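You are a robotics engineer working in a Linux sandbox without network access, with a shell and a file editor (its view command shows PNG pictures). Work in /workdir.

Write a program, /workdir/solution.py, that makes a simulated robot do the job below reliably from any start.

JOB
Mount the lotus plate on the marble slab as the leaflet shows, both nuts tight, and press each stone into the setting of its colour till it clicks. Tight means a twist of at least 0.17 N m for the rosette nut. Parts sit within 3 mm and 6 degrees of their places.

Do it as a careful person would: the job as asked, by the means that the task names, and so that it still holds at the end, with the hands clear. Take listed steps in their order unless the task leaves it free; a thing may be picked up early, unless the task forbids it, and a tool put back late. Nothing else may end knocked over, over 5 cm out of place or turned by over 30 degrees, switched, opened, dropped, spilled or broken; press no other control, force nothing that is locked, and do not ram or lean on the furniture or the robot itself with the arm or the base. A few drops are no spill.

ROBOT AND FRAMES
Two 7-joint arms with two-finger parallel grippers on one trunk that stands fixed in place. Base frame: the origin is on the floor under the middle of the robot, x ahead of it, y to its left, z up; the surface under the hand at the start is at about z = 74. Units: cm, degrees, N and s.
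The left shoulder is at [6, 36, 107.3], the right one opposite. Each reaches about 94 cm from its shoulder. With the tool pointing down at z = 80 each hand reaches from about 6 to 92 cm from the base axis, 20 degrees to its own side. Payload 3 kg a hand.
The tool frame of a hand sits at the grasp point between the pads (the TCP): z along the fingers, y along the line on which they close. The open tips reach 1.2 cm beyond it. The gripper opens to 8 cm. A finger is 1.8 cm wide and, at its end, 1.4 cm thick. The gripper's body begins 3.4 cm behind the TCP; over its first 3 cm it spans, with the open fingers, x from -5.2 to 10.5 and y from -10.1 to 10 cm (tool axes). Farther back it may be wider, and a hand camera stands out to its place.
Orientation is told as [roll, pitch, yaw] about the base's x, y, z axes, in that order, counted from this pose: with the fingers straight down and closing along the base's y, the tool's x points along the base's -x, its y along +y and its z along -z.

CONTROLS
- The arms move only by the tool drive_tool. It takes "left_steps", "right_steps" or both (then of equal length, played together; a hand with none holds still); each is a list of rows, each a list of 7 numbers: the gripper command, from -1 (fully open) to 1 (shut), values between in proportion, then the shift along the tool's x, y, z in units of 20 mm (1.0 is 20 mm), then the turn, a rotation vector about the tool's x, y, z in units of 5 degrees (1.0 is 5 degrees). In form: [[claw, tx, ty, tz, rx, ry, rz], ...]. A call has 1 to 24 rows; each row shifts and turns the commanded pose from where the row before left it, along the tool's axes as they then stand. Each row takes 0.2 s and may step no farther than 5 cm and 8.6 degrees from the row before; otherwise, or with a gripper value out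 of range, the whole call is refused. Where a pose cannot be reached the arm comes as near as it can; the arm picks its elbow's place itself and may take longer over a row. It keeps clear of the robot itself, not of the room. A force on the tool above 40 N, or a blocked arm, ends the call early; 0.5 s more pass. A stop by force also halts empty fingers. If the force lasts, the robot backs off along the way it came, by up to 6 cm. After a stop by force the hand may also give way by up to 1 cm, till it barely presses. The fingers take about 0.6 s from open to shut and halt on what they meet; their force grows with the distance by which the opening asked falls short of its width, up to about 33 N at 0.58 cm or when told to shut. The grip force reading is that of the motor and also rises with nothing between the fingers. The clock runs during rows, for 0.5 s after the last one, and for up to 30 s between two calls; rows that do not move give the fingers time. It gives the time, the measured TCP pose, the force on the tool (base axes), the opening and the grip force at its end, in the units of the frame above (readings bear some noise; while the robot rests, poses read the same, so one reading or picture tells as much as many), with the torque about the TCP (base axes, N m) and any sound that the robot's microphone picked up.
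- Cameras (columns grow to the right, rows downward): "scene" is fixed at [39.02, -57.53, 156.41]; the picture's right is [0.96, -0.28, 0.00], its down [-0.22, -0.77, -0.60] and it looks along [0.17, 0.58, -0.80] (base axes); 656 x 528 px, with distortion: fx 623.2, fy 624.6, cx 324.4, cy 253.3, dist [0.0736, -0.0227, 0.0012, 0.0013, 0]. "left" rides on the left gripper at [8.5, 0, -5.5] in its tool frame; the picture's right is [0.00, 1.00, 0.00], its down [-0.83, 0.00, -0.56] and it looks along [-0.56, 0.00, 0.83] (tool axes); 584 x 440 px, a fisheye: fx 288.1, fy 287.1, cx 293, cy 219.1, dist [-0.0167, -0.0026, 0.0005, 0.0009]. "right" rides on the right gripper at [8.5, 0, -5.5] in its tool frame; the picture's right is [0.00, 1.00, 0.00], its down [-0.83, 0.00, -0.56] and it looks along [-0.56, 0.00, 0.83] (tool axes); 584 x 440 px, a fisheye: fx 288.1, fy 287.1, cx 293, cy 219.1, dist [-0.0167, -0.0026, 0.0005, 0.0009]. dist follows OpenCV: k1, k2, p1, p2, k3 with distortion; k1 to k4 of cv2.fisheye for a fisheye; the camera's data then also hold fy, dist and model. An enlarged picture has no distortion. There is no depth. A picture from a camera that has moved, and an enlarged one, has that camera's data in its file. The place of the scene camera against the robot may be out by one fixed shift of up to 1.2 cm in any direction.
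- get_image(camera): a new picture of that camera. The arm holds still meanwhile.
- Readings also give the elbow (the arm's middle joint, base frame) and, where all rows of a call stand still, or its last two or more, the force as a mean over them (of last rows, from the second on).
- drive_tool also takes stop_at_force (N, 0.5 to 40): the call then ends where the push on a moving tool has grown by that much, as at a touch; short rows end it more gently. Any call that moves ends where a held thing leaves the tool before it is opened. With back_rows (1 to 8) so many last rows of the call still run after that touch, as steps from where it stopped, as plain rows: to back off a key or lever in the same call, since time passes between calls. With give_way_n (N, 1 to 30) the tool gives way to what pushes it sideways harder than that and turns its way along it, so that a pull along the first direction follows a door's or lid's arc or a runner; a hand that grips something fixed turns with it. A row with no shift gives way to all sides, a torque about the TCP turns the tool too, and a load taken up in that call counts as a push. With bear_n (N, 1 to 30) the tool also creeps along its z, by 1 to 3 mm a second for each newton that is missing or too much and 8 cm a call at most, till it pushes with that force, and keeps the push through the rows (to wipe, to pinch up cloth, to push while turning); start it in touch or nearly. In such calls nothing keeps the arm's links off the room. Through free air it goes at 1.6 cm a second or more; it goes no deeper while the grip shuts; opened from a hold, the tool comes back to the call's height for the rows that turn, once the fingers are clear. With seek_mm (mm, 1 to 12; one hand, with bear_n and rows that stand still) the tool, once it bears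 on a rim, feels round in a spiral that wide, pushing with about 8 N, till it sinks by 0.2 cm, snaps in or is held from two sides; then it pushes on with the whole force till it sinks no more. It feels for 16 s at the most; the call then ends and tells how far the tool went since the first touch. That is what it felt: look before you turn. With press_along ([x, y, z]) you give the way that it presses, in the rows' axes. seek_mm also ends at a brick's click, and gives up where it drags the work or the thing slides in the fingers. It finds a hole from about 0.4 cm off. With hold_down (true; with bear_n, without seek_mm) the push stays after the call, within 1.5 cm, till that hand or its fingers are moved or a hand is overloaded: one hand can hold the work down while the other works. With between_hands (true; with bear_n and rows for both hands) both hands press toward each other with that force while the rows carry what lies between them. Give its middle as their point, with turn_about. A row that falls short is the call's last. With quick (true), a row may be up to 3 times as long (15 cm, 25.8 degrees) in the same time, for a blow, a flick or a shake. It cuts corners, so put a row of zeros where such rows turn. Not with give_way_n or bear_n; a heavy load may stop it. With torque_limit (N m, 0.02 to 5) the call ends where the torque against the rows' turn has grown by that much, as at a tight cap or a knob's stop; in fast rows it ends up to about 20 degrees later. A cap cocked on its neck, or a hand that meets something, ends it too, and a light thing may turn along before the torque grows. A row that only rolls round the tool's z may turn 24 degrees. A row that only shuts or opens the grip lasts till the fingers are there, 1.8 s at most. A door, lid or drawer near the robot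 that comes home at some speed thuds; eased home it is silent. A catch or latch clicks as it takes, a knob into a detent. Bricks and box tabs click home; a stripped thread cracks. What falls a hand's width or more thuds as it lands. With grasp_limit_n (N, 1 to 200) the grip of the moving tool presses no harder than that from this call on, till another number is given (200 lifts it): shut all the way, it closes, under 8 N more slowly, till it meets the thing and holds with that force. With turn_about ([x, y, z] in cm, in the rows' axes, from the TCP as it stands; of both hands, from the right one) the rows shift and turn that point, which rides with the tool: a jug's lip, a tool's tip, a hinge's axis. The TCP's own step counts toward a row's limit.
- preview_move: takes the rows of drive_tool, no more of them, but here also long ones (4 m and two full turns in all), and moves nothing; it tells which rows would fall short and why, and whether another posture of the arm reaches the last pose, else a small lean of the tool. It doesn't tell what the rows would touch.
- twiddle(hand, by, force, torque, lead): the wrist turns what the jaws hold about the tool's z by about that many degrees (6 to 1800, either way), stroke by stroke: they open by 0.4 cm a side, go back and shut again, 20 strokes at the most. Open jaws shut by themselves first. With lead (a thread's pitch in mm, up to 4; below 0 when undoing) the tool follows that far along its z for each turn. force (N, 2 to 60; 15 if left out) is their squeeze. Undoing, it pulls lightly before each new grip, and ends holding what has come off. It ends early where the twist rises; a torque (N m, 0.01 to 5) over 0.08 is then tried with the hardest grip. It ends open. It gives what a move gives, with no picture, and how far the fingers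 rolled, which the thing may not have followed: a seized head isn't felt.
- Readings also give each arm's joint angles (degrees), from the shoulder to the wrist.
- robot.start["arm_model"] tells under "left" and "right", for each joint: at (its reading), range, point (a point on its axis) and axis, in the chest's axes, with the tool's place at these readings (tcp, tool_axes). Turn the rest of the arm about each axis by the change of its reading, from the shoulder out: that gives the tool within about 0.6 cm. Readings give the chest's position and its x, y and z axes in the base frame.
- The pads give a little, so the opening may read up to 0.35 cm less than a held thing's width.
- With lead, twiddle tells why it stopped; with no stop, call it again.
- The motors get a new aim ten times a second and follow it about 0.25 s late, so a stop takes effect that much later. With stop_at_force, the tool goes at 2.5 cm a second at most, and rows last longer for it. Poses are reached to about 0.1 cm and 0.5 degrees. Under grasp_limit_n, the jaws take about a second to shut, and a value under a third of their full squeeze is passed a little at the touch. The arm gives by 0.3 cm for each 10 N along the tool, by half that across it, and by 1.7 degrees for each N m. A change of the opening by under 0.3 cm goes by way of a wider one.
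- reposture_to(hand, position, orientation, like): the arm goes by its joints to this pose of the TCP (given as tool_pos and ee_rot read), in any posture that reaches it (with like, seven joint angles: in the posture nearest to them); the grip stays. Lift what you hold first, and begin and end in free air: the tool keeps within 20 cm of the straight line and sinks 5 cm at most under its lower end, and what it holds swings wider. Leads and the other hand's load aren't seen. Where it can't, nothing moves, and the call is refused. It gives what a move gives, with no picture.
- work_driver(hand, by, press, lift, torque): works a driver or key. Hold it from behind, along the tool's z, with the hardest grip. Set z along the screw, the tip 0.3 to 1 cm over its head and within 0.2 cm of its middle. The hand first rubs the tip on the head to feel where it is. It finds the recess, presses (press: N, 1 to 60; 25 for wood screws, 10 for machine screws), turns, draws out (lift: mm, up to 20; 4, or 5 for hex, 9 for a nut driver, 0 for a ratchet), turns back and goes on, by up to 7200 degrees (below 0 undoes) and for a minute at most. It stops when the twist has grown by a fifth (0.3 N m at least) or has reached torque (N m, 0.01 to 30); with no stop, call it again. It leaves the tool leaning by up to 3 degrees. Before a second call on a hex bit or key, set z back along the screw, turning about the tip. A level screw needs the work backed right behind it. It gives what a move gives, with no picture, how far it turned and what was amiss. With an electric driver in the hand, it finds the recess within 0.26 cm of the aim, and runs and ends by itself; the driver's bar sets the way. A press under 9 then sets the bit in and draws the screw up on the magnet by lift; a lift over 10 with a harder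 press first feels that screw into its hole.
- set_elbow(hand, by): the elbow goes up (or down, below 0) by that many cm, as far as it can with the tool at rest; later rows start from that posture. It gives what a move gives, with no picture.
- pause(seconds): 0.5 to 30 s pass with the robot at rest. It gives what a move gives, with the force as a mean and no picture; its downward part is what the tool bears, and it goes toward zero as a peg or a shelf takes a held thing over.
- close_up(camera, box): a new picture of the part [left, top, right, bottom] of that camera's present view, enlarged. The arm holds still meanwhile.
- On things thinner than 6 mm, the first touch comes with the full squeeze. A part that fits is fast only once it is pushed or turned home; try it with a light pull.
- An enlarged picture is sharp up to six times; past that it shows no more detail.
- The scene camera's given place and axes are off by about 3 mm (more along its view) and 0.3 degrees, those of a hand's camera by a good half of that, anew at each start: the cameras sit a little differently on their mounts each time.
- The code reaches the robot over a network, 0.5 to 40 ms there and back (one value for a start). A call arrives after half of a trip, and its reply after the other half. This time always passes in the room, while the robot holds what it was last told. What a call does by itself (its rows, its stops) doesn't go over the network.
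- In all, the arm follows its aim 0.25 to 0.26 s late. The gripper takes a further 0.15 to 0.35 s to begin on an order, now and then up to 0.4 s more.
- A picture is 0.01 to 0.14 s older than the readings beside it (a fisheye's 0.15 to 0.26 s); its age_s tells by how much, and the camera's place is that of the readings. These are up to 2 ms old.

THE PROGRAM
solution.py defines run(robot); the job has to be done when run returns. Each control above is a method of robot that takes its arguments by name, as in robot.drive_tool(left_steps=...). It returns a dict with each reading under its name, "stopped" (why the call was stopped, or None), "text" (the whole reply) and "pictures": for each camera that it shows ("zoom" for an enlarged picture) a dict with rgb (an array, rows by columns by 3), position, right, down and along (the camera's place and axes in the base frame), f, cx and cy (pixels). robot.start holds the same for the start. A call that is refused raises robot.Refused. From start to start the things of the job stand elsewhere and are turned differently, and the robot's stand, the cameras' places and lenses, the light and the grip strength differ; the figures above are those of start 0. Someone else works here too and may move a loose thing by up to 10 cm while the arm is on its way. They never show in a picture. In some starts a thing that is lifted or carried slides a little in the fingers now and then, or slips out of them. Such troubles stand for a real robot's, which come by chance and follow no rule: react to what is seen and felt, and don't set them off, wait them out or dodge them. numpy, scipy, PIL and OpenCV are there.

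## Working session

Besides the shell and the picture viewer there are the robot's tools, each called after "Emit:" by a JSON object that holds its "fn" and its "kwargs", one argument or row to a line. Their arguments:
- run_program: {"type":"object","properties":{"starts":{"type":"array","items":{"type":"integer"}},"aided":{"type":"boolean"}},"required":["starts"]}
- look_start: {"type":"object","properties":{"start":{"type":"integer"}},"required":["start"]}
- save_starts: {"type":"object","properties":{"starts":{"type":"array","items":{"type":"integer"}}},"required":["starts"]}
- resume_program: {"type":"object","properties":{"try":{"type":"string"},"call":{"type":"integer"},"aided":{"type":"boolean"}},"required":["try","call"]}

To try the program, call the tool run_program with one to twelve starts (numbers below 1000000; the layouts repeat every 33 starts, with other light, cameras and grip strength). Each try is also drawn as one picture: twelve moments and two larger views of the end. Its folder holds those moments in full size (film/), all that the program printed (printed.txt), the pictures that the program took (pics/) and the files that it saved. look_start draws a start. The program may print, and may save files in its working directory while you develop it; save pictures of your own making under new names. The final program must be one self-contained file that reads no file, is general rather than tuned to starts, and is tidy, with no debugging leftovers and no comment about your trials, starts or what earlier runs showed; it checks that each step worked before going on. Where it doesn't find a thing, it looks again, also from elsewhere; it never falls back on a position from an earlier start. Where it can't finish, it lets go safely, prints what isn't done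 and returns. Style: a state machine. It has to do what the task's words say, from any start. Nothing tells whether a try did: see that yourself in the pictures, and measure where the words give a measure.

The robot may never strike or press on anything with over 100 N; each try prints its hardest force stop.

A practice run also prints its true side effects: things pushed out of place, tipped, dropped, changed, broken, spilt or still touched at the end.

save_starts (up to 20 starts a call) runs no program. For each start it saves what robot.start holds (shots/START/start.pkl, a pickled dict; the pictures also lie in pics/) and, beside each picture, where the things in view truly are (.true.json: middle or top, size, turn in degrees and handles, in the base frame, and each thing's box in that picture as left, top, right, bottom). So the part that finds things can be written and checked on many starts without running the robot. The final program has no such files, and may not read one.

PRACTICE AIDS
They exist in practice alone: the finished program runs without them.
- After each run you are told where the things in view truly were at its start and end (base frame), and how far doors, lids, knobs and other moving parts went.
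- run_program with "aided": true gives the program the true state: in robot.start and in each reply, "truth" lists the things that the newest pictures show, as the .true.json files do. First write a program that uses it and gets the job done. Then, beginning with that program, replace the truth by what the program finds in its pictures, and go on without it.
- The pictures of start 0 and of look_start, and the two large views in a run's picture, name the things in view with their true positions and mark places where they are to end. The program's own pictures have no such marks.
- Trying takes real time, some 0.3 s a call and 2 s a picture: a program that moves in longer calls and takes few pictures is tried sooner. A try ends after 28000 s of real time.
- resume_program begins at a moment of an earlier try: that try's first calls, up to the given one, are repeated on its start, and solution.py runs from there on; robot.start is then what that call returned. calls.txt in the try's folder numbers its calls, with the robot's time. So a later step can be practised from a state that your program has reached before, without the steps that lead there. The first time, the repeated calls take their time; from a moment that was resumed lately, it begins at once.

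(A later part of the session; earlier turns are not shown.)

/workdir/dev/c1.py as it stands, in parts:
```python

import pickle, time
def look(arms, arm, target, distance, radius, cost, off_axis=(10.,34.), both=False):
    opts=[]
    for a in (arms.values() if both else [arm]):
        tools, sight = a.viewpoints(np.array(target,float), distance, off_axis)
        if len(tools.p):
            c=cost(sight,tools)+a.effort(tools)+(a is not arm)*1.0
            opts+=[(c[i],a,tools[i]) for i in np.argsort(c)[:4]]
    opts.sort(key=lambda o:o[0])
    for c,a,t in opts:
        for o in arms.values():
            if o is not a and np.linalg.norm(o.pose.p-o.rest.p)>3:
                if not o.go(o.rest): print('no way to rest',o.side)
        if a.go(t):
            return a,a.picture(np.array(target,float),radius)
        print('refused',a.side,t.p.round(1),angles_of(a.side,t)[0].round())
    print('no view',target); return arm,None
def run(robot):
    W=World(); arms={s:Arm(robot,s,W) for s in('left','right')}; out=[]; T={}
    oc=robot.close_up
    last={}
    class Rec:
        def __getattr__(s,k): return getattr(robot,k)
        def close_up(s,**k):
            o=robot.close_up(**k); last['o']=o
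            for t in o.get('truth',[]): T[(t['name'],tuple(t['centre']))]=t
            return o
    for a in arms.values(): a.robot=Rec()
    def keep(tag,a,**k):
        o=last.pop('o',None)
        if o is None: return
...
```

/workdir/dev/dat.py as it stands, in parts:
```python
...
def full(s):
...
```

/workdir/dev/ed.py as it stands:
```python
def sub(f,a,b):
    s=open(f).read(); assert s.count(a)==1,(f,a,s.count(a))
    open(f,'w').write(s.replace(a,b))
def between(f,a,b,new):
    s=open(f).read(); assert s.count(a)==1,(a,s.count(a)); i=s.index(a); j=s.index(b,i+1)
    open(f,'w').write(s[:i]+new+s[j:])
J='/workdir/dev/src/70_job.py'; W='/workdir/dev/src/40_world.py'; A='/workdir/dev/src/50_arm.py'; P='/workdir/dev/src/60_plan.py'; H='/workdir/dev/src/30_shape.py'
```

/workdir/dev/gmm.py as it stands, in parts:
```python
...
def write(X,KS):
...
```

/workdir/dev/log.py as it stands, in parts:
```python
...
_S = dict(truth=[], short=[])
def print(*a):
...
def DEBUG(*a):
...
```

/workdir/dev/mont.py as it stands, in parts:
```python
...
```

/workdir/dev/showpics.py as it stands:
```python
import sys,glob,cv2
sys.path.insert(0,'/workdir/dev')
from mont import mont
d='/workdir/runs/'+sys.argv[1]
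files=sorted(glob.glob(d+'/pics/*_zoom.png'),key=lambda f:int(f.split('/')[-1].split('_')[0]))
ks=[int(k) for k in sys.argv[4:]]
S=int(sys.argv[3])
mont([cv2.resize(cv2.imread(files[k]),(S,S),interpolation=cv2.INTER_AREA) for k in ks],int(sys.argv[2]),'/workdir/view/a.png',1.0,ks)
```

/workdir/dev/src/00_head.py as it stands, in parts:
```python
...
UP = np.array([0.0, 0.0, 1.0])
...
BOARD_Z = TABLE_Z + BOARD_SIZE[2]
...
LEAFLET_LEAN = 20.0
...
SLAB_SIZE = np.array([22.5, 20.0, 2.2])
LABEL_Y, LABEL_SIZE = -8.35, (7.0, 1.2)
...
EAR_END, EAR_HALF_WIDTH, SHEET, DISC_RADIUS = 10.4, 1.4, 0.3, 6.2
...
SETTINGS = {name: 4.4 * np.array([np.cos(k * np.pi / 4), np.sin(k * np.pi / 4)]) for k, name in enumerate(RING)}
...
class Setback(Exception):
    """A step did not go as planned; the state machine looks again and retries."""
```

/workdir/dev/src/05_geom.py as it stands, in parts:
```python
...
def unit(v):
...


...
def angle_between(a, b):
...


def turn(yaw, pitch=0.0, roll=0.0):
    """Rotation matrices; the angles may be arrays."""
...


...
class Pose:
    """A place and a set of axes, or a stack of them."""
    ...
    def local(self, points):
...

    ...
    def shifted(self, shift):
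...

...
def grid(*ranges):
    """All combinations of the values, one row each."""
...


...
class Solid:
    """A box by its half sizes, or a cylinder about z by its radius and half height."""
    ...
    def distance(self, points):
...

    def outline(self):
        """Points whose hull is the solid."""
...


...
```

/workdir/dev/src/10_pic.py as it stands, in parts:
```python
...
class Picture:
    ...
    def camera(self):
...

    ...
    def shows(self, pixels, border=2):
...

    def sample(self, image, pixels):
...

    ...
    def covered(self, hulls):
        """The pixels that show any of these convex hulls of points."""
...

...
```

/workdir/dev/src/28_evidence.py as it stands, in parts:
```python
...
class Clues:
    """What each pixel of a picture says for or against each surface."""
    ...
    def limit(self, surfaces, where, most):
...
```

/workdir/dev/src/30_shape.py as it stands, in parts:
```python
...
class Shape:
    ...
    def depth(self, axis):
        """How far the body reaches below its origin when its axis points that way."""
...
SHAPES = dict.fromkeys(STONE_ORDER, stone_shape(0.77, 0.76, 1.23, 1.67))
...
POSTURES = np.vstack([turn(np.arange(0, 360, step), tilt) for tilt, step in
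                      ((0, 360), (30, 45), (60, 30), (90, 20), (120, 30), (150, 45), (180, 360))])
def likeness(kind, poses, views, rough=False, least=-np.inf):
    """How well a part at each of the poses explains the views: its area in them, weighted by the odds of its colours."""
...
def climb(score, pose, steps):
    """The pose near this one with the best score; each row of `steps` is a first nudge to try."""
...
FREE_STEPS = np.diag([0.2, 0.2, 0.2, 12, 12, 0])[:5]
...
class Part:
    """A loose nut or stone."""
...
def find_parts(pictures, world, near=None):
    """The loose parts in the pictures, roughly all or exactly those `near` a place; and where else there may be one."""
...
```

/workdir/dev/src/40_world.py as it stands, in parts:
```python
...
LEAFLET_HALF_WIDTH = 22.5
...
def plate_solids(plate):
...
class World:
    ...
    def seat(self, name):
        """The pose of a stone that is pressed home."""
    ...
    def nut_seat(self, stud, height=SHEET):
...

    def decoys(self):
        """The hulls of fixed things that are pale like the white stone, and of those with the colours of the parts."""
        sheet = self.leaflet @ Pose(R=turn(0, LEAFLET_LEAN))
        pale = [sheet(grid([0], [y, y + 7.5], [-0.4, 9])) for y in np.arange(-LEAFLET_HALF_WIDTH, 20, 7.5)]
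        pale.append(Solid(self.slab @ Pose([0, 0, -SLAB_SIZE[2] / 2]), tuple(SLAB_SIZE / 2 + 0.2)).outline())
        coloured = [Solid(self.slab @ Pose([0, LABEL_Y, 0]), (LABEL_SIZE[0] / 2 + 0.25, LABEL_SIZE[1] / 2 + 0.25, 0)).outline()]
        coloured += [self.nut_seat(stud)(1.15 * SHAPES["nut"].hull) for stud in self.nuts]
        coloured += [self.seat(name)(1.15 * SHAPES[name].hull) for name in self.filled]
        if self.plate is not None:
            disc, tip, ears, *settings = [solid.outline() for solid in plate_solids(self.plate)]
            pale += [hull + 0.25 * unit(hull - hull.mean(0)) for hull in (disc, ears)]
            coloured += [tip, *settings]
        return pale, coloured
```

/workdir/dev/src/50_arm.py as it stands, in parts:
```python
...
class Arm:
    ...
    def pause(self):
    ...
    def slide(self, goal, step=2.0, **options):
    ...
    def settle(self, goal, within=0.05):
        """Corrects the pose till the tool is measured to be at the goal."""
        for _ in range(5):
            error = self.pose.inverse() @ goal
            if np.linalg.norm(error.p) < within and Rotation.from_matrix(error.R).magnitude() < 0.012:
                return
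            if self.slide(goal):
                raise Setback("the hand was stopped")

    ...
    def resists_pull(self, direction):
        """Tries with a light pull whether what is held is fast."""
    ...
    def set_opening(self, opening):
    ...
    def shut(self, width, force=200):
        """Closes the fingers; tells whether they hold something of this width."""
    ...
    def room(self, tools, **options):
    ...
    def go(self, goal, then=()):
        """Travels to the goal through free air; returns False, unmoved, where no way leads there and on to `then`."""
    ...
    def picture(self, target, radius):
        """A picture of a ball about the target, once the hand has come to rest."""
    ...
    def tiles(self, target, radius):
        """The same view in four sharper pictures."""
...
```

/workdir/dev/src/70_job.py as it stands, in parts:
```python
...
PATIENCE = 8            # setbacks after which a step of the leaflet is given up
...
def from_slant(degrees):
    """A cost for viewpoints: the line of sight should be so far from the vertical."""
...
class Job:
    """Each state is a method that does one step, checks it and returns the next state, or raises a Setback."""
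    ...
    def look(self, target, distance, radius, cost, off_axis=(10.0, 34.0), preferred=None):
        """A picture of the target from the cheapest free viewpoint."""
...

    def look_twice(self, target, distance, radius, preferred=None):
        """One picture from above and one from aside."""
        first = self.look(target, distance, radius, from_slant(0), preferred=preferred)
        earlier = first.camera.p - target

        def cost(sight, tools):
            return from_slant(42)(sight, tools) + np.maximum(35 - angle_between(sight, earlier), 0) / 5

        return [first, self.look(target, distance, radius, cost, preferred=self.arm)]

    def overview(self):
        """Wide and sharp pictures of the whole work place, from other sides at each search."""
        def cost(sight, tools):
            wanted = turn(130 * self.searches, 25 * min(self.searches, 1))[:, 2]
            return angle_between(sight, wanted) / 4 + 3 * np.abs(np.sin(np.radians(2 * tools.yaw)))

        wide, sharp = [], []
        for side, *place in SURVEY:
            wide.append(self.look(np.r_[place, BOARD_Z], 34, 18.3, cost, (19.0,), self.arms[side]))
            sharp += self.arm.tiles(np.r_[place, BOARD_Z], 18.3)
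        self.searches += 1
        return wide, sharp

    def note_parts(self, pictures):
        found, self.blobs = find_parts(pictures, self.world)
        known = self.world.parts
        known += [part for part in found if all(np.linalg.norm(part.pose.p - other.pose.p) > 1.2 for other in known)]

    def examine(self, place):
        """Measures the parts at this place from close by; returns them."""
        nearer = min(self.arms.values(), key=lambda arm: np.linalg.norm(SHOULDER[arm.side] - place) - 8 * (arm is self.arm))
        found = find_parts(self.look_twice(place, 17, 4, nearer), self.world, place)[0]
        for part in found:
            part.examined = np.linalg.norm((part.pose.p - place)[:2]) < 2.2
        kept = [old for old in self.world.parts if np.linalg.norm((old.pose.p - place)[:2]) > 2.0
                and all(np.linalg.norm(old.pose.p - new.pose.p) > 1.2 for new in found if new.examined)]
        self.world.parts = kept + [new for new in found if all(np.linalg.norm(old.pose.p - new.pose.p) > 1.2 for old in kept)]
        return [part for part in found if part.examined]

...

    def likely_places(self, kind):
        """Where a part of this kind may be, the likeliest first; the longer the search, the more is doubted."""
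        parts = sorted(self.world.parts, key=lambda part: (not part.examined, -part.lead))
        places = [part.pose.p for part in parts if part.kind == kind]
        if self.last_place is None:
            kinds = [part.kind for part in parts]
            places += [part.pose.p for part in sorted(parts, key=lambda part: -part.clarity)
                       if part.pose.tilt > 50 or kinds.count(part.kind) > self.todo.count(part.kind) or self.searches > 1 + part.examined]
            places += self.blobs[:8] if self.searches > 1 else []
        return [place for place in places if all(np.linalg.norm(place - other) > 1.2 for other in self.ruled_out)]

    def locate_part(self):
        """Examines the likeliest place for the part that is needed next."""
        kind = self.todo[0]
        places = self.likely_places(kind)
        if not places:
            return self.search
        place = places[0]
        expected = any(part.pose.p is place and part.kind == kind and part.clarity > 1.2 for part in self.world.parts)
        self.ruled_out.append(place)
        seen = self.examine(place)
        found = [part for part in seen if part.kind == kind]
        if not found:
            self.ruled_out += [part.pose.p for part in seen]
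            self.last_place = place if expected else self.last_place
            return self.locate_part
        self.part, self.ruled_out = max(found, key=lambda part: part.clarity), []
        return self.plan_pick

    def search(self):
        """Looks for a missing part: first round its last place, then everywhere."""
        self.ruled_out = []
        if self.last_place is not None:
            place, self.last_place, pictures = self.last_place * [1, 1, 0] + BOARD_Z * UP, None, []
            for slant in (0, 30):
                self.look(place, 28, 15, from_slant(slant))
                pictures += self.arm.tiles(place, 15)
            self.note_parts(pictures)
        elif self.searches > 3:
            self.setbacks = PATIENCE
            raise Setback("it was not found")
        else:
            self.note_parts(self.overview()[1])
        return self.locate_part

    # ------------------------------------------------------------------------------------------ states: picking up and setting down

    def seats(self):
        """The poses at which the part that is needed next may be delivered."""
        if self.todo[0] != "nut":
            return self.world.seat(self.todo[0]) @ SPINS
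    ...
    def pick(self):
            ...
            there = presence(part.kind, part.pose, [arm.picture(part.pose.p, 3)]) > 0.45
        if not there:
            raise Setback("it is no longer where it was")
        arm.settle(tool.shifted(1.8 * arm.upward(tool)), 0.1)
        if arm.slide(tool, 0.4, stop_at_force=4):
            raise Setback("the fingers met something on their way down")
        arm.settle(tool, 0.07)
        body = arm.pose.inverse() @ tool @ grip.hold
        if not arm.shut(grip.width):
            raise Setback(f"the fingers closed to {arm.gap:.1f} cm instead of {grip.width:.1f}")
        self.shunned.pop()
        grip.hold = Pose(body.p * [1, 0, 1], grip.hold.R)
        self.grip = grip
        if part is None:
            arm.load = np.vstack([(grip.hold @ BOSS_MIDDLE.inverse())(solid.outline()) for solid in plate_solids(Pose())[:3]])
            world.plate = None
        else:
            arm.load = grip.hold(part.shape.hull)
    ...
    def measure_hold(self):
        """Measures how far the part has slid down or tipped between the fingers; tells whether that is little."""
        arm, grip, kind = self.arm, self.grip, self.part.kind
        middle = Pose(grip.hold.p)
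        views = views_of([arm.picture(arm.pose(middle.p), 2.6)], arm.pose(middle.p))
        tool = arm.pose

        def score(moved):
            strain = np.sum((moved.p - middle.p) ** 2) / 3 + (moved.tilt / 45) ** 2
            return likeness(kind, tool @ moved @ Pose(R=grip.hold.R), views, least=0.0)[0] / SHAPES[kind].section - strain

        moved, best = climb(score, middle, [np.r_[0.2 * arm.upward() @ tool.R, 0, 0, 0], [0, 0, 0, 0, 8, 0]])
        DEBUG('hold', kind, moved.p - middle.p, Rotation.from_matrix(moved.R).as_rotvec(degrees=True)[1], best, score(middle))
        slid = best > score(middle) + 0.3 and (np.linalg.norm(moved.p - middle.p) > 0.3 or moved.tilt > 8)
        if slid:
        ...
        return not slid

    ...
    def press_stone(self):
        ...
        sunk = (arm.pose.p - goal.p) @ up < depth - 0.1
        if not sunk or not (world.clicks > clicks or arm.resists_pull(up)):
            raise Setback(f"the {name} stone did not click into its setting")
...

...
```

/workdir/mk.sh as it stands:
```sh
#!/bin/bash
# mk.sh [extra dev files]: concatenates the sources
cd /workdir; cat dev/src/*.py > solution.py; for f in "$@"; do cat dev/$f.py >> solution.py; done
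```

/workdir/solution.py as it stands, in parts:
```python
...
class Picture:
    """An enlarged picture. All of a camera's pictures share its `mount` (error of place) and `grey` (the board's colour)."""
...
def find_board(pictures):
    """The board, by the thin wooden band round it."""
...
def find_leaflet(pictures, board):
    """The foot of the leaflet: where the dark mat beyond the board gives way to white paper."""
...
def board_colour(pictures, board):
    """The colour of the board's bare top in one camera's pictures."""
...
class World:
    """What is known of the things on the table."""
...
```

View /workdir/view/a.png

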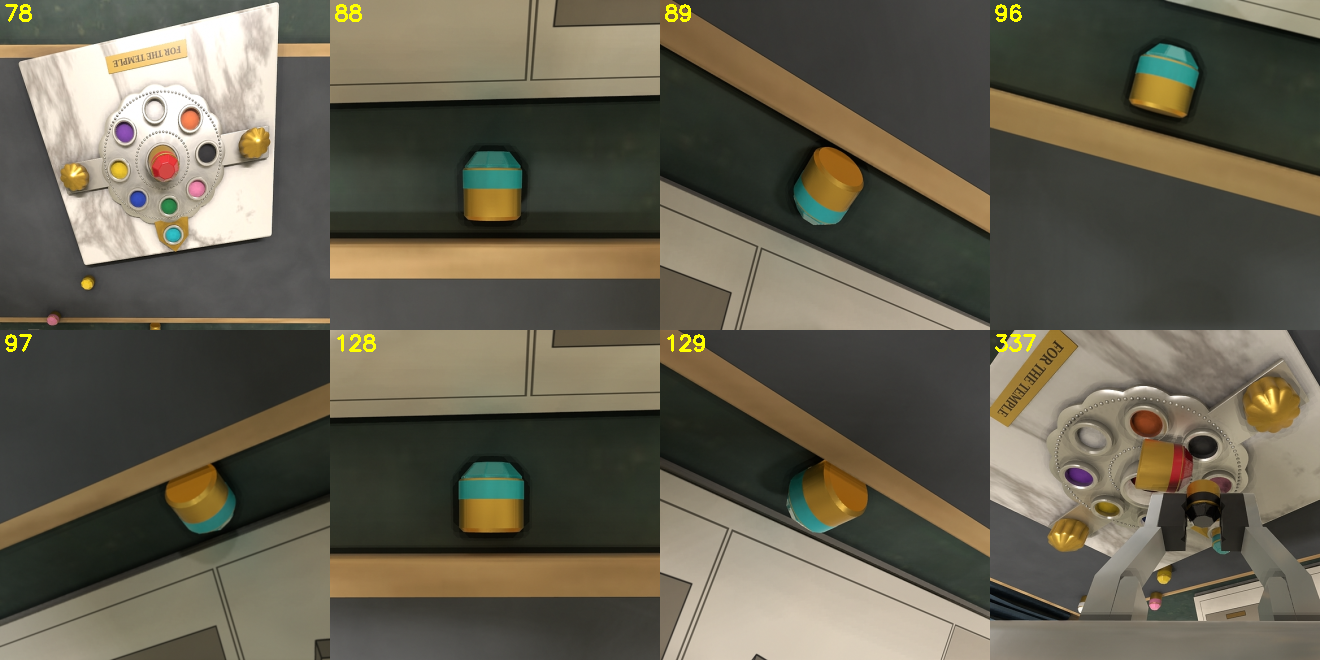

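```bash
cd /workdir && sed -n 268,290p runs/030_start81/log.txt | cut -c1-330; cat dev/src/60_plan.py; grep -c "step" runs/030_start47/log.txt; grep "stroke" runs/030_start47/log.txt | cut -c1-40 | tr '\n' ';' | tr -s ' '
```

```text
    stopped stopped in row 6 (right hand): the force on the tool changed by as much as was asked; the commanded pose now l
    push teal [-0.1  -0.06 -0.16] [-0.9 -1.9 -0.4] 1
    heard drive_tool snap
    stopped stopped in row 3 (right hand): it sank and bears again, or is held from two sides; the commanded pose is now t
    seek teal [-0.04 -0.15  0.06] [-0.1 -1.7  1.5] 2
> locate_part ['black'] r t=829 cpu=120
    pic 115
    pic 116
> plan_pick ['black'] r t=838 cpu=123
    plan ('black', [79.58, -33.65, 76.04], 0) press_stone right 2.8 [90.  0. -0.] [0.   0.   1.15] 1.0 [('black stone', [79.6, -33.8, 76.0], 0)]
> pick ['black'] r t=838 cpu=123
    pic 117
    stopped stopped in row 1 (right hand): the force on the tool passed its limit at 40 N (the readings are from after the
> press_stone ['black'] r t=853 cpu=124
    pic 118
    hold black [0.   0.   0.29] -0.87 2.17 1.2
    pic 119
    plate [ 0.07 -0.07 -0.  ]
    stopped stopped in row 2 (right hand): the force on the tool changed by as much as was asked; the commanded pose now l
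    push black [-0.   -0.02 -0.61] [ 0.7 -0.9  0.6] 2
    heard drive_tool snap
    stopped stopped in row 3 (right hand): it sank and bears again, or is held from two sides; the commanded pose is now t
    seek black [ 0.04 -0.04 -0.34] [-0.3 -0.1  1.2] 3


# ---------------------------------------------------------------------------------------------- ways to grip

SPINS = Pose(R=turn(np.arange(0, 360, 10)))
SET_DOWN_PITCHES = np.arange(-33, 58, 3)
BOSS = Shape([(0, 1.66, BRASS), (1.6, 1.66, BRASS), (1.6, 0, BRASS)], 1.55)
BOSS_MIDDLE = Pose([0, 0, BOSS.height / 2])
RELEASE = 0.45      # how much the fingers open to let go


@dataclass
class Holds:
    """Ways to have a body between the pads: its poses in the tool's frame, the finger gaps, and how poor each hold is."""
    poses: Pose
    widths: np.ndarray
    costs: np.ndarray

    def __getitem__(self, index):
        return Holds(self.poses[index], self.widths[index], self.costs[index])

    def fingertips(self, shape):
        """How high above the body's bottom the fingers end."""
        return self.poses.inverse()(grid([-PAD_HALF_WIDTH, PAD_HALF_WIDTH], [0], [TIP]))[..., 2].min(-1) + shape.height / 2


def contact(shape, poses):
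    """The length of the body's wall that lies well within the pads."""
    wall = poses(grid([0], [0], np.linspace(0.1, shape.grip_top, 60) - shape.height / 2))
    on_pad = (np.abs(wall[..., 0]) < PAD_HALF_WIDTH - 0.1) & (wall[..., 2] < TIP - 0.08) & (wall[..., 2] > -0.6)
    return on_pad.mean(-1) * (shape.grip_top - 0.1)


@functools.cache
def ways_to_hold(shape):
    """By the wall, at any lean; and by the two ends."""
    lean, aside, depth = grid(range(-180, 180, 6), (-0.8, -0.4, 0, 0.4, 0.8), np.arange(-0.7, 0.75, 0.1)).T
    by_wall = Pose(np.c_[aside, 0 * aside, TIP - depth], hand_turn(0, lean).swapaxes(-1, -2)) \
        @ Pose([0, 0, (shape.height - shape.grip_top - 0.1) / 2])
    length = contact(shape, by_wall)
    by_wall, wall_costs = by_wall[length > 0.25], (0.6 / np.maximum(length, 0.1) + 0.4 * np.abs(aside))[length > 0.25]
    aside, depth = grid((-0.6, -0.3, 0, 0.3, 0.6), (0.15, 0.3, 0.5)).T
    by_ends = Pose(np.c_[aside, 0 * aside, TIP - depth], turn(0, 0, 90))
    by_ends = Pose(np.tile(by_ends.p, (2, 1)), np.vstack([by_ends.R, by_ends.R @ turn(0, 180)]))
    return Holds(Pose(np.vstack([by_wall.p, by_ends.p]), np.vstack([by_wall.R, by_ends.R])),
                 np.r_[np.full(len(wall_costs), 2 * shape.radius + 0.04), np.full(len(by_ends.p), shape.height + 0.04)],
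                 np.r_[wall_costs, np.tile(1.5 + np.abs(aside) - depth, 2)])


def set_down_costs(shape, poses):
    """For each hold and each of the hand's pitches: how far from standing upright the part is left when let go."""
    tools = Pose(R=hand_turn(0, SET_DOWN_PITCHES))
    points, margins = hand_points(2 * shape.radius + 1)
    parts = tools[None] @ poses[:, None]
    clear = (tools(points)[..., 2] - margins).min(-1) - (parts.p[..., 2] - shape.depth(parts.axis))
    tilt = parts.tilt
    last_lying = 102 if shape is SHAPES["nut"] else 112
    outcome = np.select([tilt < 29, (tilt > 68) & (tilt < last_lying), tilt > 140],
                        [(tilt / 18) ** 2, 7 + np.abs(tilt - 90) / 15, 14 + (180 - tilt) / 15], np.inf)
    return np.where(clear > 0.12, outcome + slant_cost(SET_DOWN_PITCHES) / 2 + 0.15 / np.maximum(clear, 0.1), np.inf)


@dataclass
class Grip:
    """A planned pick."""
    cost: float
    arm: Arm
    tool: Pose
    hold: Pose
    width: float
    opening: float


def plan_grips(arms, bodies, holds, skip, shunned, onward=None, spare=0.45):
    """The best picks of a body that may be taken to be at any of these poses.

    `onward` gives the cost of delivering it with an arm and some holds; `shunned` are tool poses that have failed;
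    the fingers open by at least `spare` more than the body's width.
    """
    tools = bodies[None] @ holds.poses.inverse()[:, None]
    slant = 180 - tools.tilt
    bounds = holds.costs + np.where(slant < MAX_SLANT, slant_cost(slant), np.inf).min(1)
    order = np.argsort(bounds)[:np.isfinite(bounds).sum()]
    grips, batch = [], 800 // len(bodies.p)
    for first in range(0, len(order), batch):
        if len(grips) > 400 or (len(grips) > 20 and bounds[order[first]] > min(grip.cost for grip in grips) - 0.8):
            break
        chunk = order[first:first + batch]
        for arm, width in itertools.product(arms, np.unique(holds.widths[chunk])):
            some = chunk[holds.widths[chunk] == width]
            picks = tools[some].flat()
            tight = arm.costs(picks, width + spare, skip=skip) + 1.0
            free = np.flatnonzero(np.isfinite(tight))
            if not len(free):
                continue
            wide = arm.costs(picks[free], width + spare + 0.55, skip=skip)
            used, which = np.unique(some[free // len(bodies.p)], return_inverse=True)
            costs = np.minimum(tight[free], wide) + 0.3 * arm.effort(picks[free]) + holds.costs[used][which]
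            costs += onward(arm, holds[used])[which] if onward else 0
            for failed in shunned:
                alike = np.exp(-(np.linalg.norm(picks[free].R - failed.R, axis=(1, 2)) / 0.7) ** 2)
                costs += 3 * alike * (np.linalg.norm(failed.p - bodies.p[0]) < 3.5)
            grips += [Grip(cost, arm, picks[k], holds.poses[hold], width, width + spare + 0.55 * roomy)
                      for cost, k, hold, roomy in zip(costs, free, used[which], wide < tight[free]) if np.isfinite(cost)]
    unlike = []
    for grip in sorted(grips, key=lambda grip: grip.cost):
        if all(grip.arm is not other.arm or np.linalg.norm(grip.tool.R - other.tool.R) > 0.3 for other in unlike):
            unlike.append(grip)
    return unlike[:10]


def delivery_costs(arm, seats, holds, skip=()):
    """The tool's poses that bring the body to each of the seats with each of the holds, and their costs."""
    tools = seats[None] @ holds.poses.inverse()[:, None]
    return tools, arm.costs(tools.flat(), holds.widths.max() + RELEASE, skip=skip).reshape(tools.p.shape[:-1])
505
 stroke 216 432 False [-0.08 -0.03 0; stroke 216 649 False [-0.01 -0.01 -0; stroke 216 864 False [ 0.1 0.03 -0; stroke 216 1081 False [0. 0.01 0.0; stroke 216 1297 False [-0.02 -0.04 -; stroke 216 1513 False [-0.05 -0.04 ; stroke 216 1729 False [-0.07 -0.03 ; stroke 216 1946 False [-0.01 0.02 ; stroke 216 2162 False [-0.02 0.03 -; stroke 216 2222 True [0.01 0.01 0. ; stroke 216 2402 True [-0.02 -0.04 0; stroke 216 2582 True [-0.04 0.02 0; stroke 216 432 False [ 0.08 0.01 -0; stroke 216 648 False [ 0.03 0.04 -0; stroke 216 864 False [ 0.03 -0.02 -0; stroke 216 1080 False [-0.05 0. -; stroke 216 1296 False [0.02 0. 0.0; stroke 216 1512 False [ 0.05 -0.01 ; stroke 216 1729 False [ 0.02 -0.01 ; stroke 216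 1945 False [ 0.03 -0.01 -; stroke 216 2162 False [ 0. 0.02 -; stroke 216 2222 True [ 0.03 0.01 -0; stroke 216 2402 True [ 0.01 -0.03 -0; stroke 216 2582 True [0.05 0.08 0.05; stroke 216 2762 True [-0.04 0.04 0;
```

```bash
cd /workdir && python dev/showpics.py 030_start81 4 330 115 116 117 118 && awk '$2>845 && $2<856' runs/030_start81/calls.txt | tr '\n' ';'; cat runs/030_start81/printed.txt | head -3 | cut -c1-300; grep -l "passed its limit" runs/0[12]*/log.txt | tr '\n' ' '; grep -B3 "passed its limit" runs/02[3-9]*/log.txt | cut -c1-150 | tail -30
```

```text
687 845.3 s drive_tool;688 846.8 s drive_tool;689 847.5 s drive_tool;690 848.2 s drive_tool;691 848.9 s drive_tool;692 849.6 s drive_tool;693 850.4 s drive_tool;694 851.4 s drive_tool;695 852.7 s drive_tool;696 853.0 s preview_move;cpu 166; start_nut: the left hand was stopped on its way: stopped in row 10 (le | set down nut | set down nut | A nut holds a twist of 0.35 N m. | A nut holds a twist of 0.34 N m. | press_stone: the black stone did not click into its setting | press_stone: the black stone did not click into its sett
```

View /workdir/view/a.png

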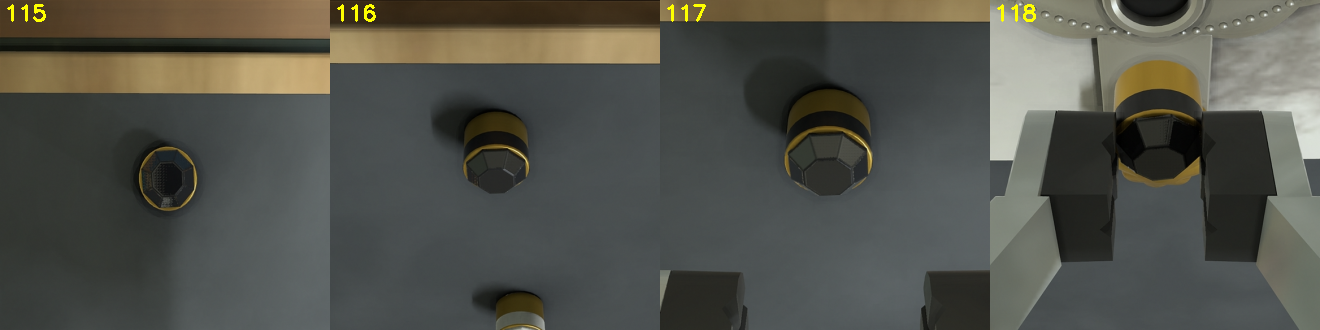

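```bash
cd /workdir/dev && python - <<'E'
from ed import *
# world
between(W,'    def decoys(self):','        return pale, coloured','''    def over_plate(self, point):
        """Whether a loose part at this place would rest on the mounted plate."""
        flat = self.slab(self.slab.local(point) * [1, 1, 0])
        return self.plate is not None and min(solid.distance(flat) for solid in plate_solids(self.plate)) < 0.6

    def decoys(self, settings=True):
        """The hulls of fixed things that are pale like the white stone, and of those with the colours of the parts."""
        sheet = self.leaflet @ Pose(R=turn(0, LEAFLET_LEAN))
        pale = [sheet(grid([0], [y, y + 7.5], [-0.4, 9])) for y in np.arange(-LEAFLET_HALF_WIDTH, 20, 7.5)]
        pale.append(Solid(self.slab @ Pose([0, 0, -SLAB_SIZE[2] / 2]), tuple(SLAB_SIZE / 2 + 0.2)).outline())
        coloured = [Solid(self.slab @ Pose([0, LABEL_Y, 0]), (LABEL_SIZE[0] / 2 + 0.25, LABEL_SIZE[1] / 2 + 0.25, 0)).outline()]
        coloured += [self.nut_seat(stud)(1.15 * SHAPES["nut"].hull) for stud in self.nuts]
        coloured += [self.seat(name)(1.15 * SHAPES[name].hull) for name in self.filled]
        if self.plate is not None:
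            disc, tip, ears, *cups = [solid.outline() for solid in plate_solids(self.plate)]
            pale += [hull + 0.25 * unit(hull - hull.mean(0)) for hull in (disc, ears)]
            coloured += [tip, *cups] if settings else []
''')
open(H,'a').write('''

def find_on_plate(kind, pictures, world):
    """A part of this kind that has fallen onto the plate, where it may rest at any height and lean; or None."""
    shape, plate = SHAPES[kind], world.plate
    views = [(Clues(picture, *world.decoys(settings=False)), np.linalg.norm(picture.camera.p - plate.p)) for picture in pictures]
    centres = plate(grid(np.arange(-11.2, 11.3, 0.35), np.arange(-7.0, 10.6, 0.35), np.arange(1.0, 3.6, 0.35)))
    votes = np.where(world.distance(centres, ["plate", *(set(SETTINGS) - set(world.filled))]) > 0.5, 1.0, 0.0)
    for view, _ in views:
        view.limit(["brass", "yellow", "orange"], view.picture.covered([plate_solids(plate)[1].outline()]), 0.0)
        colour = np.maximum(np.maximum(view.odds["brass"], view.odds.get(kind, 0)), 0)
        colour = cv2.GaussianBlur(colour, (0, 0), 0.5 * shape.radius * view.size)
        pixels = view.picture.pixels(centres).reshape(-1, 8, 2)
        votes *= (view.picture.shows(pixels) * (view.picture.sample(colour, pixels) + 0.2)).ravel()

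    def score(pose, rough=False):
        sunk = np.maximum(SHEET + shape.depth(pose.axis) - plate.local(pose.p)[..., 2], 0)
        return likeness(kind, pose, views, rough) - 4 * shape.section * sunk ** 2

    fits = []
    for _ in range(5):
        centre = centres[votes.argmax()]
        votes[np.linalg.norm(centres - centre, axis=1) < 1.4 * shape.radius] = 0
        poses = (Pose(centre + grid(*[(-0.3, 0, 0.3)] * 3))[:, None] @ Pose(R=POSTURES)[None]).flat()
        scores = score(poses, True)
        for _ in range(2):
            pose = poses[scores.argmax()]
            scores[angle_between(poses.axis, pose.axis) < 50] = -np.inf
            fits.append(climb(lambda pose: score(pose, True)[0], pose, FREE_STEPS)[0])
    pose, best = climb(lambda pose: score(pose)[0], max(fits, key=score), 0.5 * FREE_STEPS)
    DEBUG('on plate', kind, plate.local(pose.p), round(pose.tilt), best / shape.section)
    return Part(kind, pose, best / shape.section, 9.0) if best > 0.8 * shape.section else None
''')
sub(A,'''            if self.slide(goal):
                raise Setback("the hand was stopped")''','''            if self.slide(goal, 0.5, stop_at_force=8):
                raise Setback("something is in the hand's way")''')
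sub(J,'''        if not arm.shut(grip.width):
            raise Setback(f"the fingers closed to {arm.gap:.1f} cm instead of {grip.width:.1f}")''','''        if not arm.shut(grip.width) or arm.reply["stopped"]:
            raise Setback(f"the fingers did not close on it cleanly: {arm.gap:.1f} cm for {grip.width:.1f}")''')
sub(J,"np.linalg.norm(moved.p - middle.p) > 0.3 or","np.linalg.norm(moved.p - middle.p) > 0.2 or")
sub(J,"if not sunk or not (world.clicks > clicks or arm.resists_pull(up)):","if world.clicks <= clicks and not (sunk and arm.resists_pull(up)):")
sub(J,'''        found = find_parts(self.look_twice(place, 17, 4, nearer), self.world, place)[0]
''','''        pictures = self.look_twice(place, 17, 4, nearer)
        if self.mounted and self.world.over_plate(place):
            found = find_on_plate(self.todo[0], pictures, self.world)
        else:
            found = find_parts(pictures, self.world, place)[0]
''')
sub(H,"    return Part(kind, pose, best / shape.section, 9.0) if best > 0.8 * shape.section else None","    return [Part(kind, pose, best / shape.section, 9.0)] if best > 0.8 * shape.section else []")
sub(H,'''"""A part of this kind that has fallen onto the plate, where it may rest at any height and lean; or None."""''','''"""Lists the part of this kind if it has fallen onto the plate, where it may rest at any height and lean."""''')
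between(J,'    def note_parts(self','    def examine(self','''    def note(self, found):
        known = self.world.parts
        known += [part for part in found if all(np.linalg.norm(part.pose.p - other.pose.p) > 1.2 for other in known)]

    def note_parts(self, pictures):
        found, self.blobs = find_parts(pictures, self.world)
        self.note(found)

''')
between(J,'    def look_twice(self','    def overview(self','''    def look_round(self, target, distance, radius, preferred=None, count=2):
        """One picture from above and the others from different sides."""
        pictures = [self.look(target, distance, radius, from_slant(0), preferred=preferred)]

        def cost(sight, tools):
            alike = sum(np.maximum(35 + 20 * k - angle_between(sight, picture.camera.p - target), 0) for k, picture in enumerate(pictures))
            return from_slant(42)(sight, tools) + alike / 5

        while len(pictures) < count:
            pictures.append(self.look(target, distance, radius, cost, preferred=self.arm))
        return pictures

''')
s=open(J).read().replace('look_twice','look_round'); open(J,'w').write(s)
between(J,'    def likely_places(self','    def locate_part(self','''    def likely_places(self, kind):
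        """Where a part of this kind may be, the likeliest first; the longer the search, the more is doubted."""
        parts = sorted(self.world.parts, key=lambda part: (not part.examined, -part.lead))
        kinds = [part.kind for part in parts]
        places = [part.pose.p for part in parts if part.kind == kind]
        places += [part.pose.p for part in sorted(parts, key=lambda part: -part.clarity)
                   if part.pose.tilt > 50 or kinds.count(part.kind) > self.todo.count(part.kind) or self.searches > 1 + part.examined]
        places += self.blobs[:8] if self.searches > 1 else []
        return [place for place in places if all(np.linalg.norm(place - other) > 1.2 for other in self.ruled_out)]

''')
sub(J,'''        if not places:
            return self.search
''','''        if self.last_place is not None or not places:
            return self.search
''')
sub(J,"self.last_place = place if expected else self.last_place","self.last_place = place if expected else None")
between(J,'    def search(self):','    # -----','''    def search(self):
        """Looks for a missing part: first round its last place, then everywhere; and on the plate, if it may lie there."""
        world, place = self.world, self.last_place
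        self.ruled_out, self.last_place = [], None
        if place is not None:
            place, pictures = place * [1, 1, 0] + BOARD_Z * UP, []
            for slant in (0, 30):
                self.look(place, 28, 15, from_slant(slant))
                pictures += self.arm.tiles(place, 15)
            self.note_parts(pictures)
        elif self.searches > 3:
            self.setbacks = PATIENCE
            raise Setback("it was not found")
        else:
            self.note_parts(self.overview()[1])
        if place is None or np.linalg.norm(place - world.plate.p) < 20:
            world.parts = [part for part in world.parts if part.examined or not world.over_plate(part.pose.p)]
            self.note(find_on_plate(self.todo[0], self.look_round(world.plate([0, 1.0, 1.0]), 22, 11, count=3), world))
        return self.locate_part

''')
sub(J,"        if self.mounted and self.world.over_plate(place):","        if self.world.over_plate(place):")
sub(W,'''        flat = self.slab(self.slab.local(point) * [1, 1, 0])
        return self.plate is not None and min(solid.distance(flat) for solid in plate_solids(self.plate)) < 0.6
''','''        below = self.plate(self.plate.local(point) * [1, 1, 0])
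        return min(solid.distance(below) for solid in plate_solids(self.plate)) < 0.6
''')
sub(W,"would rest on the mounted plate","would rest on the plate")
open('/workdir/dev/exp_drop.py','w').write('''
import pickle
_rng = np.random.default_rng(); _dropped = []; _mh = Job.measure_hold; _fp = find_on_plate
def _measure_hold(self):
    import sys
    if sys._getframe(1).f_code.co_name != 'set_down' and len(self.todo) not in _dropped and _rng.random() < 0.7:
        _dropped.append(len(self.todo)); arm = self.arm; w = self.world
        if _rng.random() < 0.65:
            a = _rng.uniform(0, 6.28); xy = w.plate([*(6.5 * _rng.random() ** 0.5 * np.array([np.cos(a), np.sin(a)])), 0])
            goal = arm.pose.shifted((xy - arm.pose(self.grip.hold.p)) * [1, 1, 0])
            if arm.room(goal.flat())[0] < 0.3: goal = goal.shifted(1.2 * UP)
            arm.go(goal)
        arm.set_opening(self.grip.width + 0.6); arm.pause(); arm.shut(0)
        raise Setback('DROP ' + self.part.kind)
    if sys._getframe(1).f_code.co_name != 'set_down': _dropped.append(len(self.todo))
    return _mh(self)
Job.measure_hold = _measure_hold
def find_on_plate(kind, pictures, world):
    r = _fp(kind, pictures, world); P = lambda p: (p.p, p.R)
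    T = [t for t in _S['truth'] if kind in t['name']]
    DEBUG('truth', [(world.plate.local(t['centre']).round(2).tolist(), t.get('tilt')) for t in T])
    pickle.dump(dict(kind=kind, truth=T, pics=[dict(vars(p), rgb=cv2.imencode('.png', p.rgb)[1], told=P(p.told)) for p in pictures], filled=world.filled, nuts=world.nuts,
        poses=[P(getattr(world, n)) for n in ('board', 'leaflet', 'slab', 'plate')]), open(f"onplate_{_S['n']:03d}.pkl", 'wb'))
    return r
_search = Job.search
def search(self):
    if self.searches > 1 and self.last_place is None: self.searches = 4
    return _search(self)
Job.search = search
''')
E
cd ..; ./mk.sh log exp_drop; grep -n "def distance" -A14 dev/src/05_geom.py; python - <<'E'
import numpy as np
print(len(np.arange(-11.2, 11.3, 0.35)),len(np.arange(-7.0, 10.6, 0.35)),len(np.arange(1.0, 3.6, 0.35)))
E
grep -n "def grid" -A5 dev/src/05_geom.py
```

```text
101:    def distance(self, points):
102-        q = np.abs(self.pose.local(points))
103-        if len(self.half) == 2:
104-            q = np.stack([np.hypot(q[..., 0], q[..., 1]), q[..., 2]], -1)
105-        q = q - self.half
106-        return np.linalg.norm(np.maximum(q, 0), axis=-1) + np.minimum(q.max(-1), 0)
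107-
108-    def outline(self):
109-        """Points whose hull is the solid."""
110-        if len(self.half) == 3:
111-            return self.pose(grid(*[(-half, half) for half in self.half]))
112-        return self.pose([[*xy, z] for xy in circle((0, 0), self.half[0], 16)[0] for z in (-self.half[1], self.half[1])])
113-
114-
115-def post(frame, xy, radius, height, owner=None):
65 51 8
89:def grid(*ranges):
90-    """All combinations of the values, one row each."""
91-    return np.array(list(itertools.product(*ranges)), float)
92-
93-
94-@dataclass
```

```bash
cd /workdir/dev && python - <<'E'
from ed import *
sub(H,'''["plate", *(set(SETTINGS) - set(world.filled))]''','''["plate", *world.parts, *(set(SETTINGS) - set(world.filled))]''')
sub(H,"view.picture.pixels(centres).reshape(-1, 8, 2)","view.picture.pixels(centres)[:, None]")
E
cd ..; ./mk.sh; cat > dev/t19.py <<'E'
import sys,glob,json,re,time,importlib.util,cv2,numpy as np
def load(f):
    sp=importlib.util.spec_from_file_location('S',f); S=importlib.util.module_from_spec(sp); sys.modules['S']=S; sp.loader.exec_module(S); return S
S=load('/workdir/solution.py'); S.DEBUG=lambda *a:print(*[np.round(x,2) if not isinstance(x,str) else x for x in a])
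d='/workdir/runs/030_start83'
files=sorted(glob.glob(d+'/pics/*_zoom.png'),key=lambda f:int(f.split('/')[-1].split('_')[0]))
line=[l for l in open(d+'/log.txt') if l.startswith('    slab')][0]
mounts=[np.array(eval(m)) for m in re.findall(r'array\((\[.*?\])\)',line)]; grey=[np.full(3,85.),np.full(3,85.)]
def pic(k,a):
    j=json.load(open(files[k][:-3]+'json')); j['rgb']=cv2.imread(files[k])[:,:,::-1].copy(); return S.Picture(j,mounts[a],grey[a])
wide=[pic(k,k>=15) for k in range(0,30,5)]; W=S.World(); b=S.find_board(wide)
for g in grey: g[:]=S.board_colour([p for p in wide if p.grey is g],b)
W.board=b; W.leaflet=S.find_leaflet(wide,b); W.slab=W.plate=S.Pose([60.9,-0.6,77.4],S.turn(-80)); W.nuts=list(S.STUDS)
for k in S.SHAPES:
    t=time.process_time(); S.find_on_plate(k,[pic(78,1),pic(83,1)],W)
print(time.process_time()-t, W.over_plate(np.array([61,0,79.])), W.over_plate(np.array([51,0,79.])))
E
python dev/t19.py; ./mk.sh log exp_drop
```

```text
on plate red [-0.13  0.31  2.4 ] 21 2.98
on plate teal [0.01 7.46 1.27] 48 1.01
on plate black [-0.55 -2.38  3.56] 171 0.73
on plate white [-0.18 -1.9   2.77] 152 0.9
on plate yellow [ 4.26 -0.04  1.18] 18 1.64
on plate green [-0.01  4.35  1.29] 44 0.93
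on plate pink [-3.08  2.95  1.1 ] 10 1.41
on plate orange [-3.11 -3.14  0.92] 0 1.48
on plate purple [ 2.95 -3.22  0.96] 0 1.66
on plate blue [3.02 2.99 1.17] 11 1.21
on plate nut [-0.48 -1.73  3.48] 58 -0.35
2.342134887999997 True False
```

```bash
cd /workdir && sed -i 's/if best > 0.8 \* shape.section else \[\]/if best > 1.5 * shape.section else []/' dev/src/30_shape.py && ./mk.sh log exp_drop && python -c "import ast;ast.parse(open('solution.py').read())"
```

```text
(no output)
```

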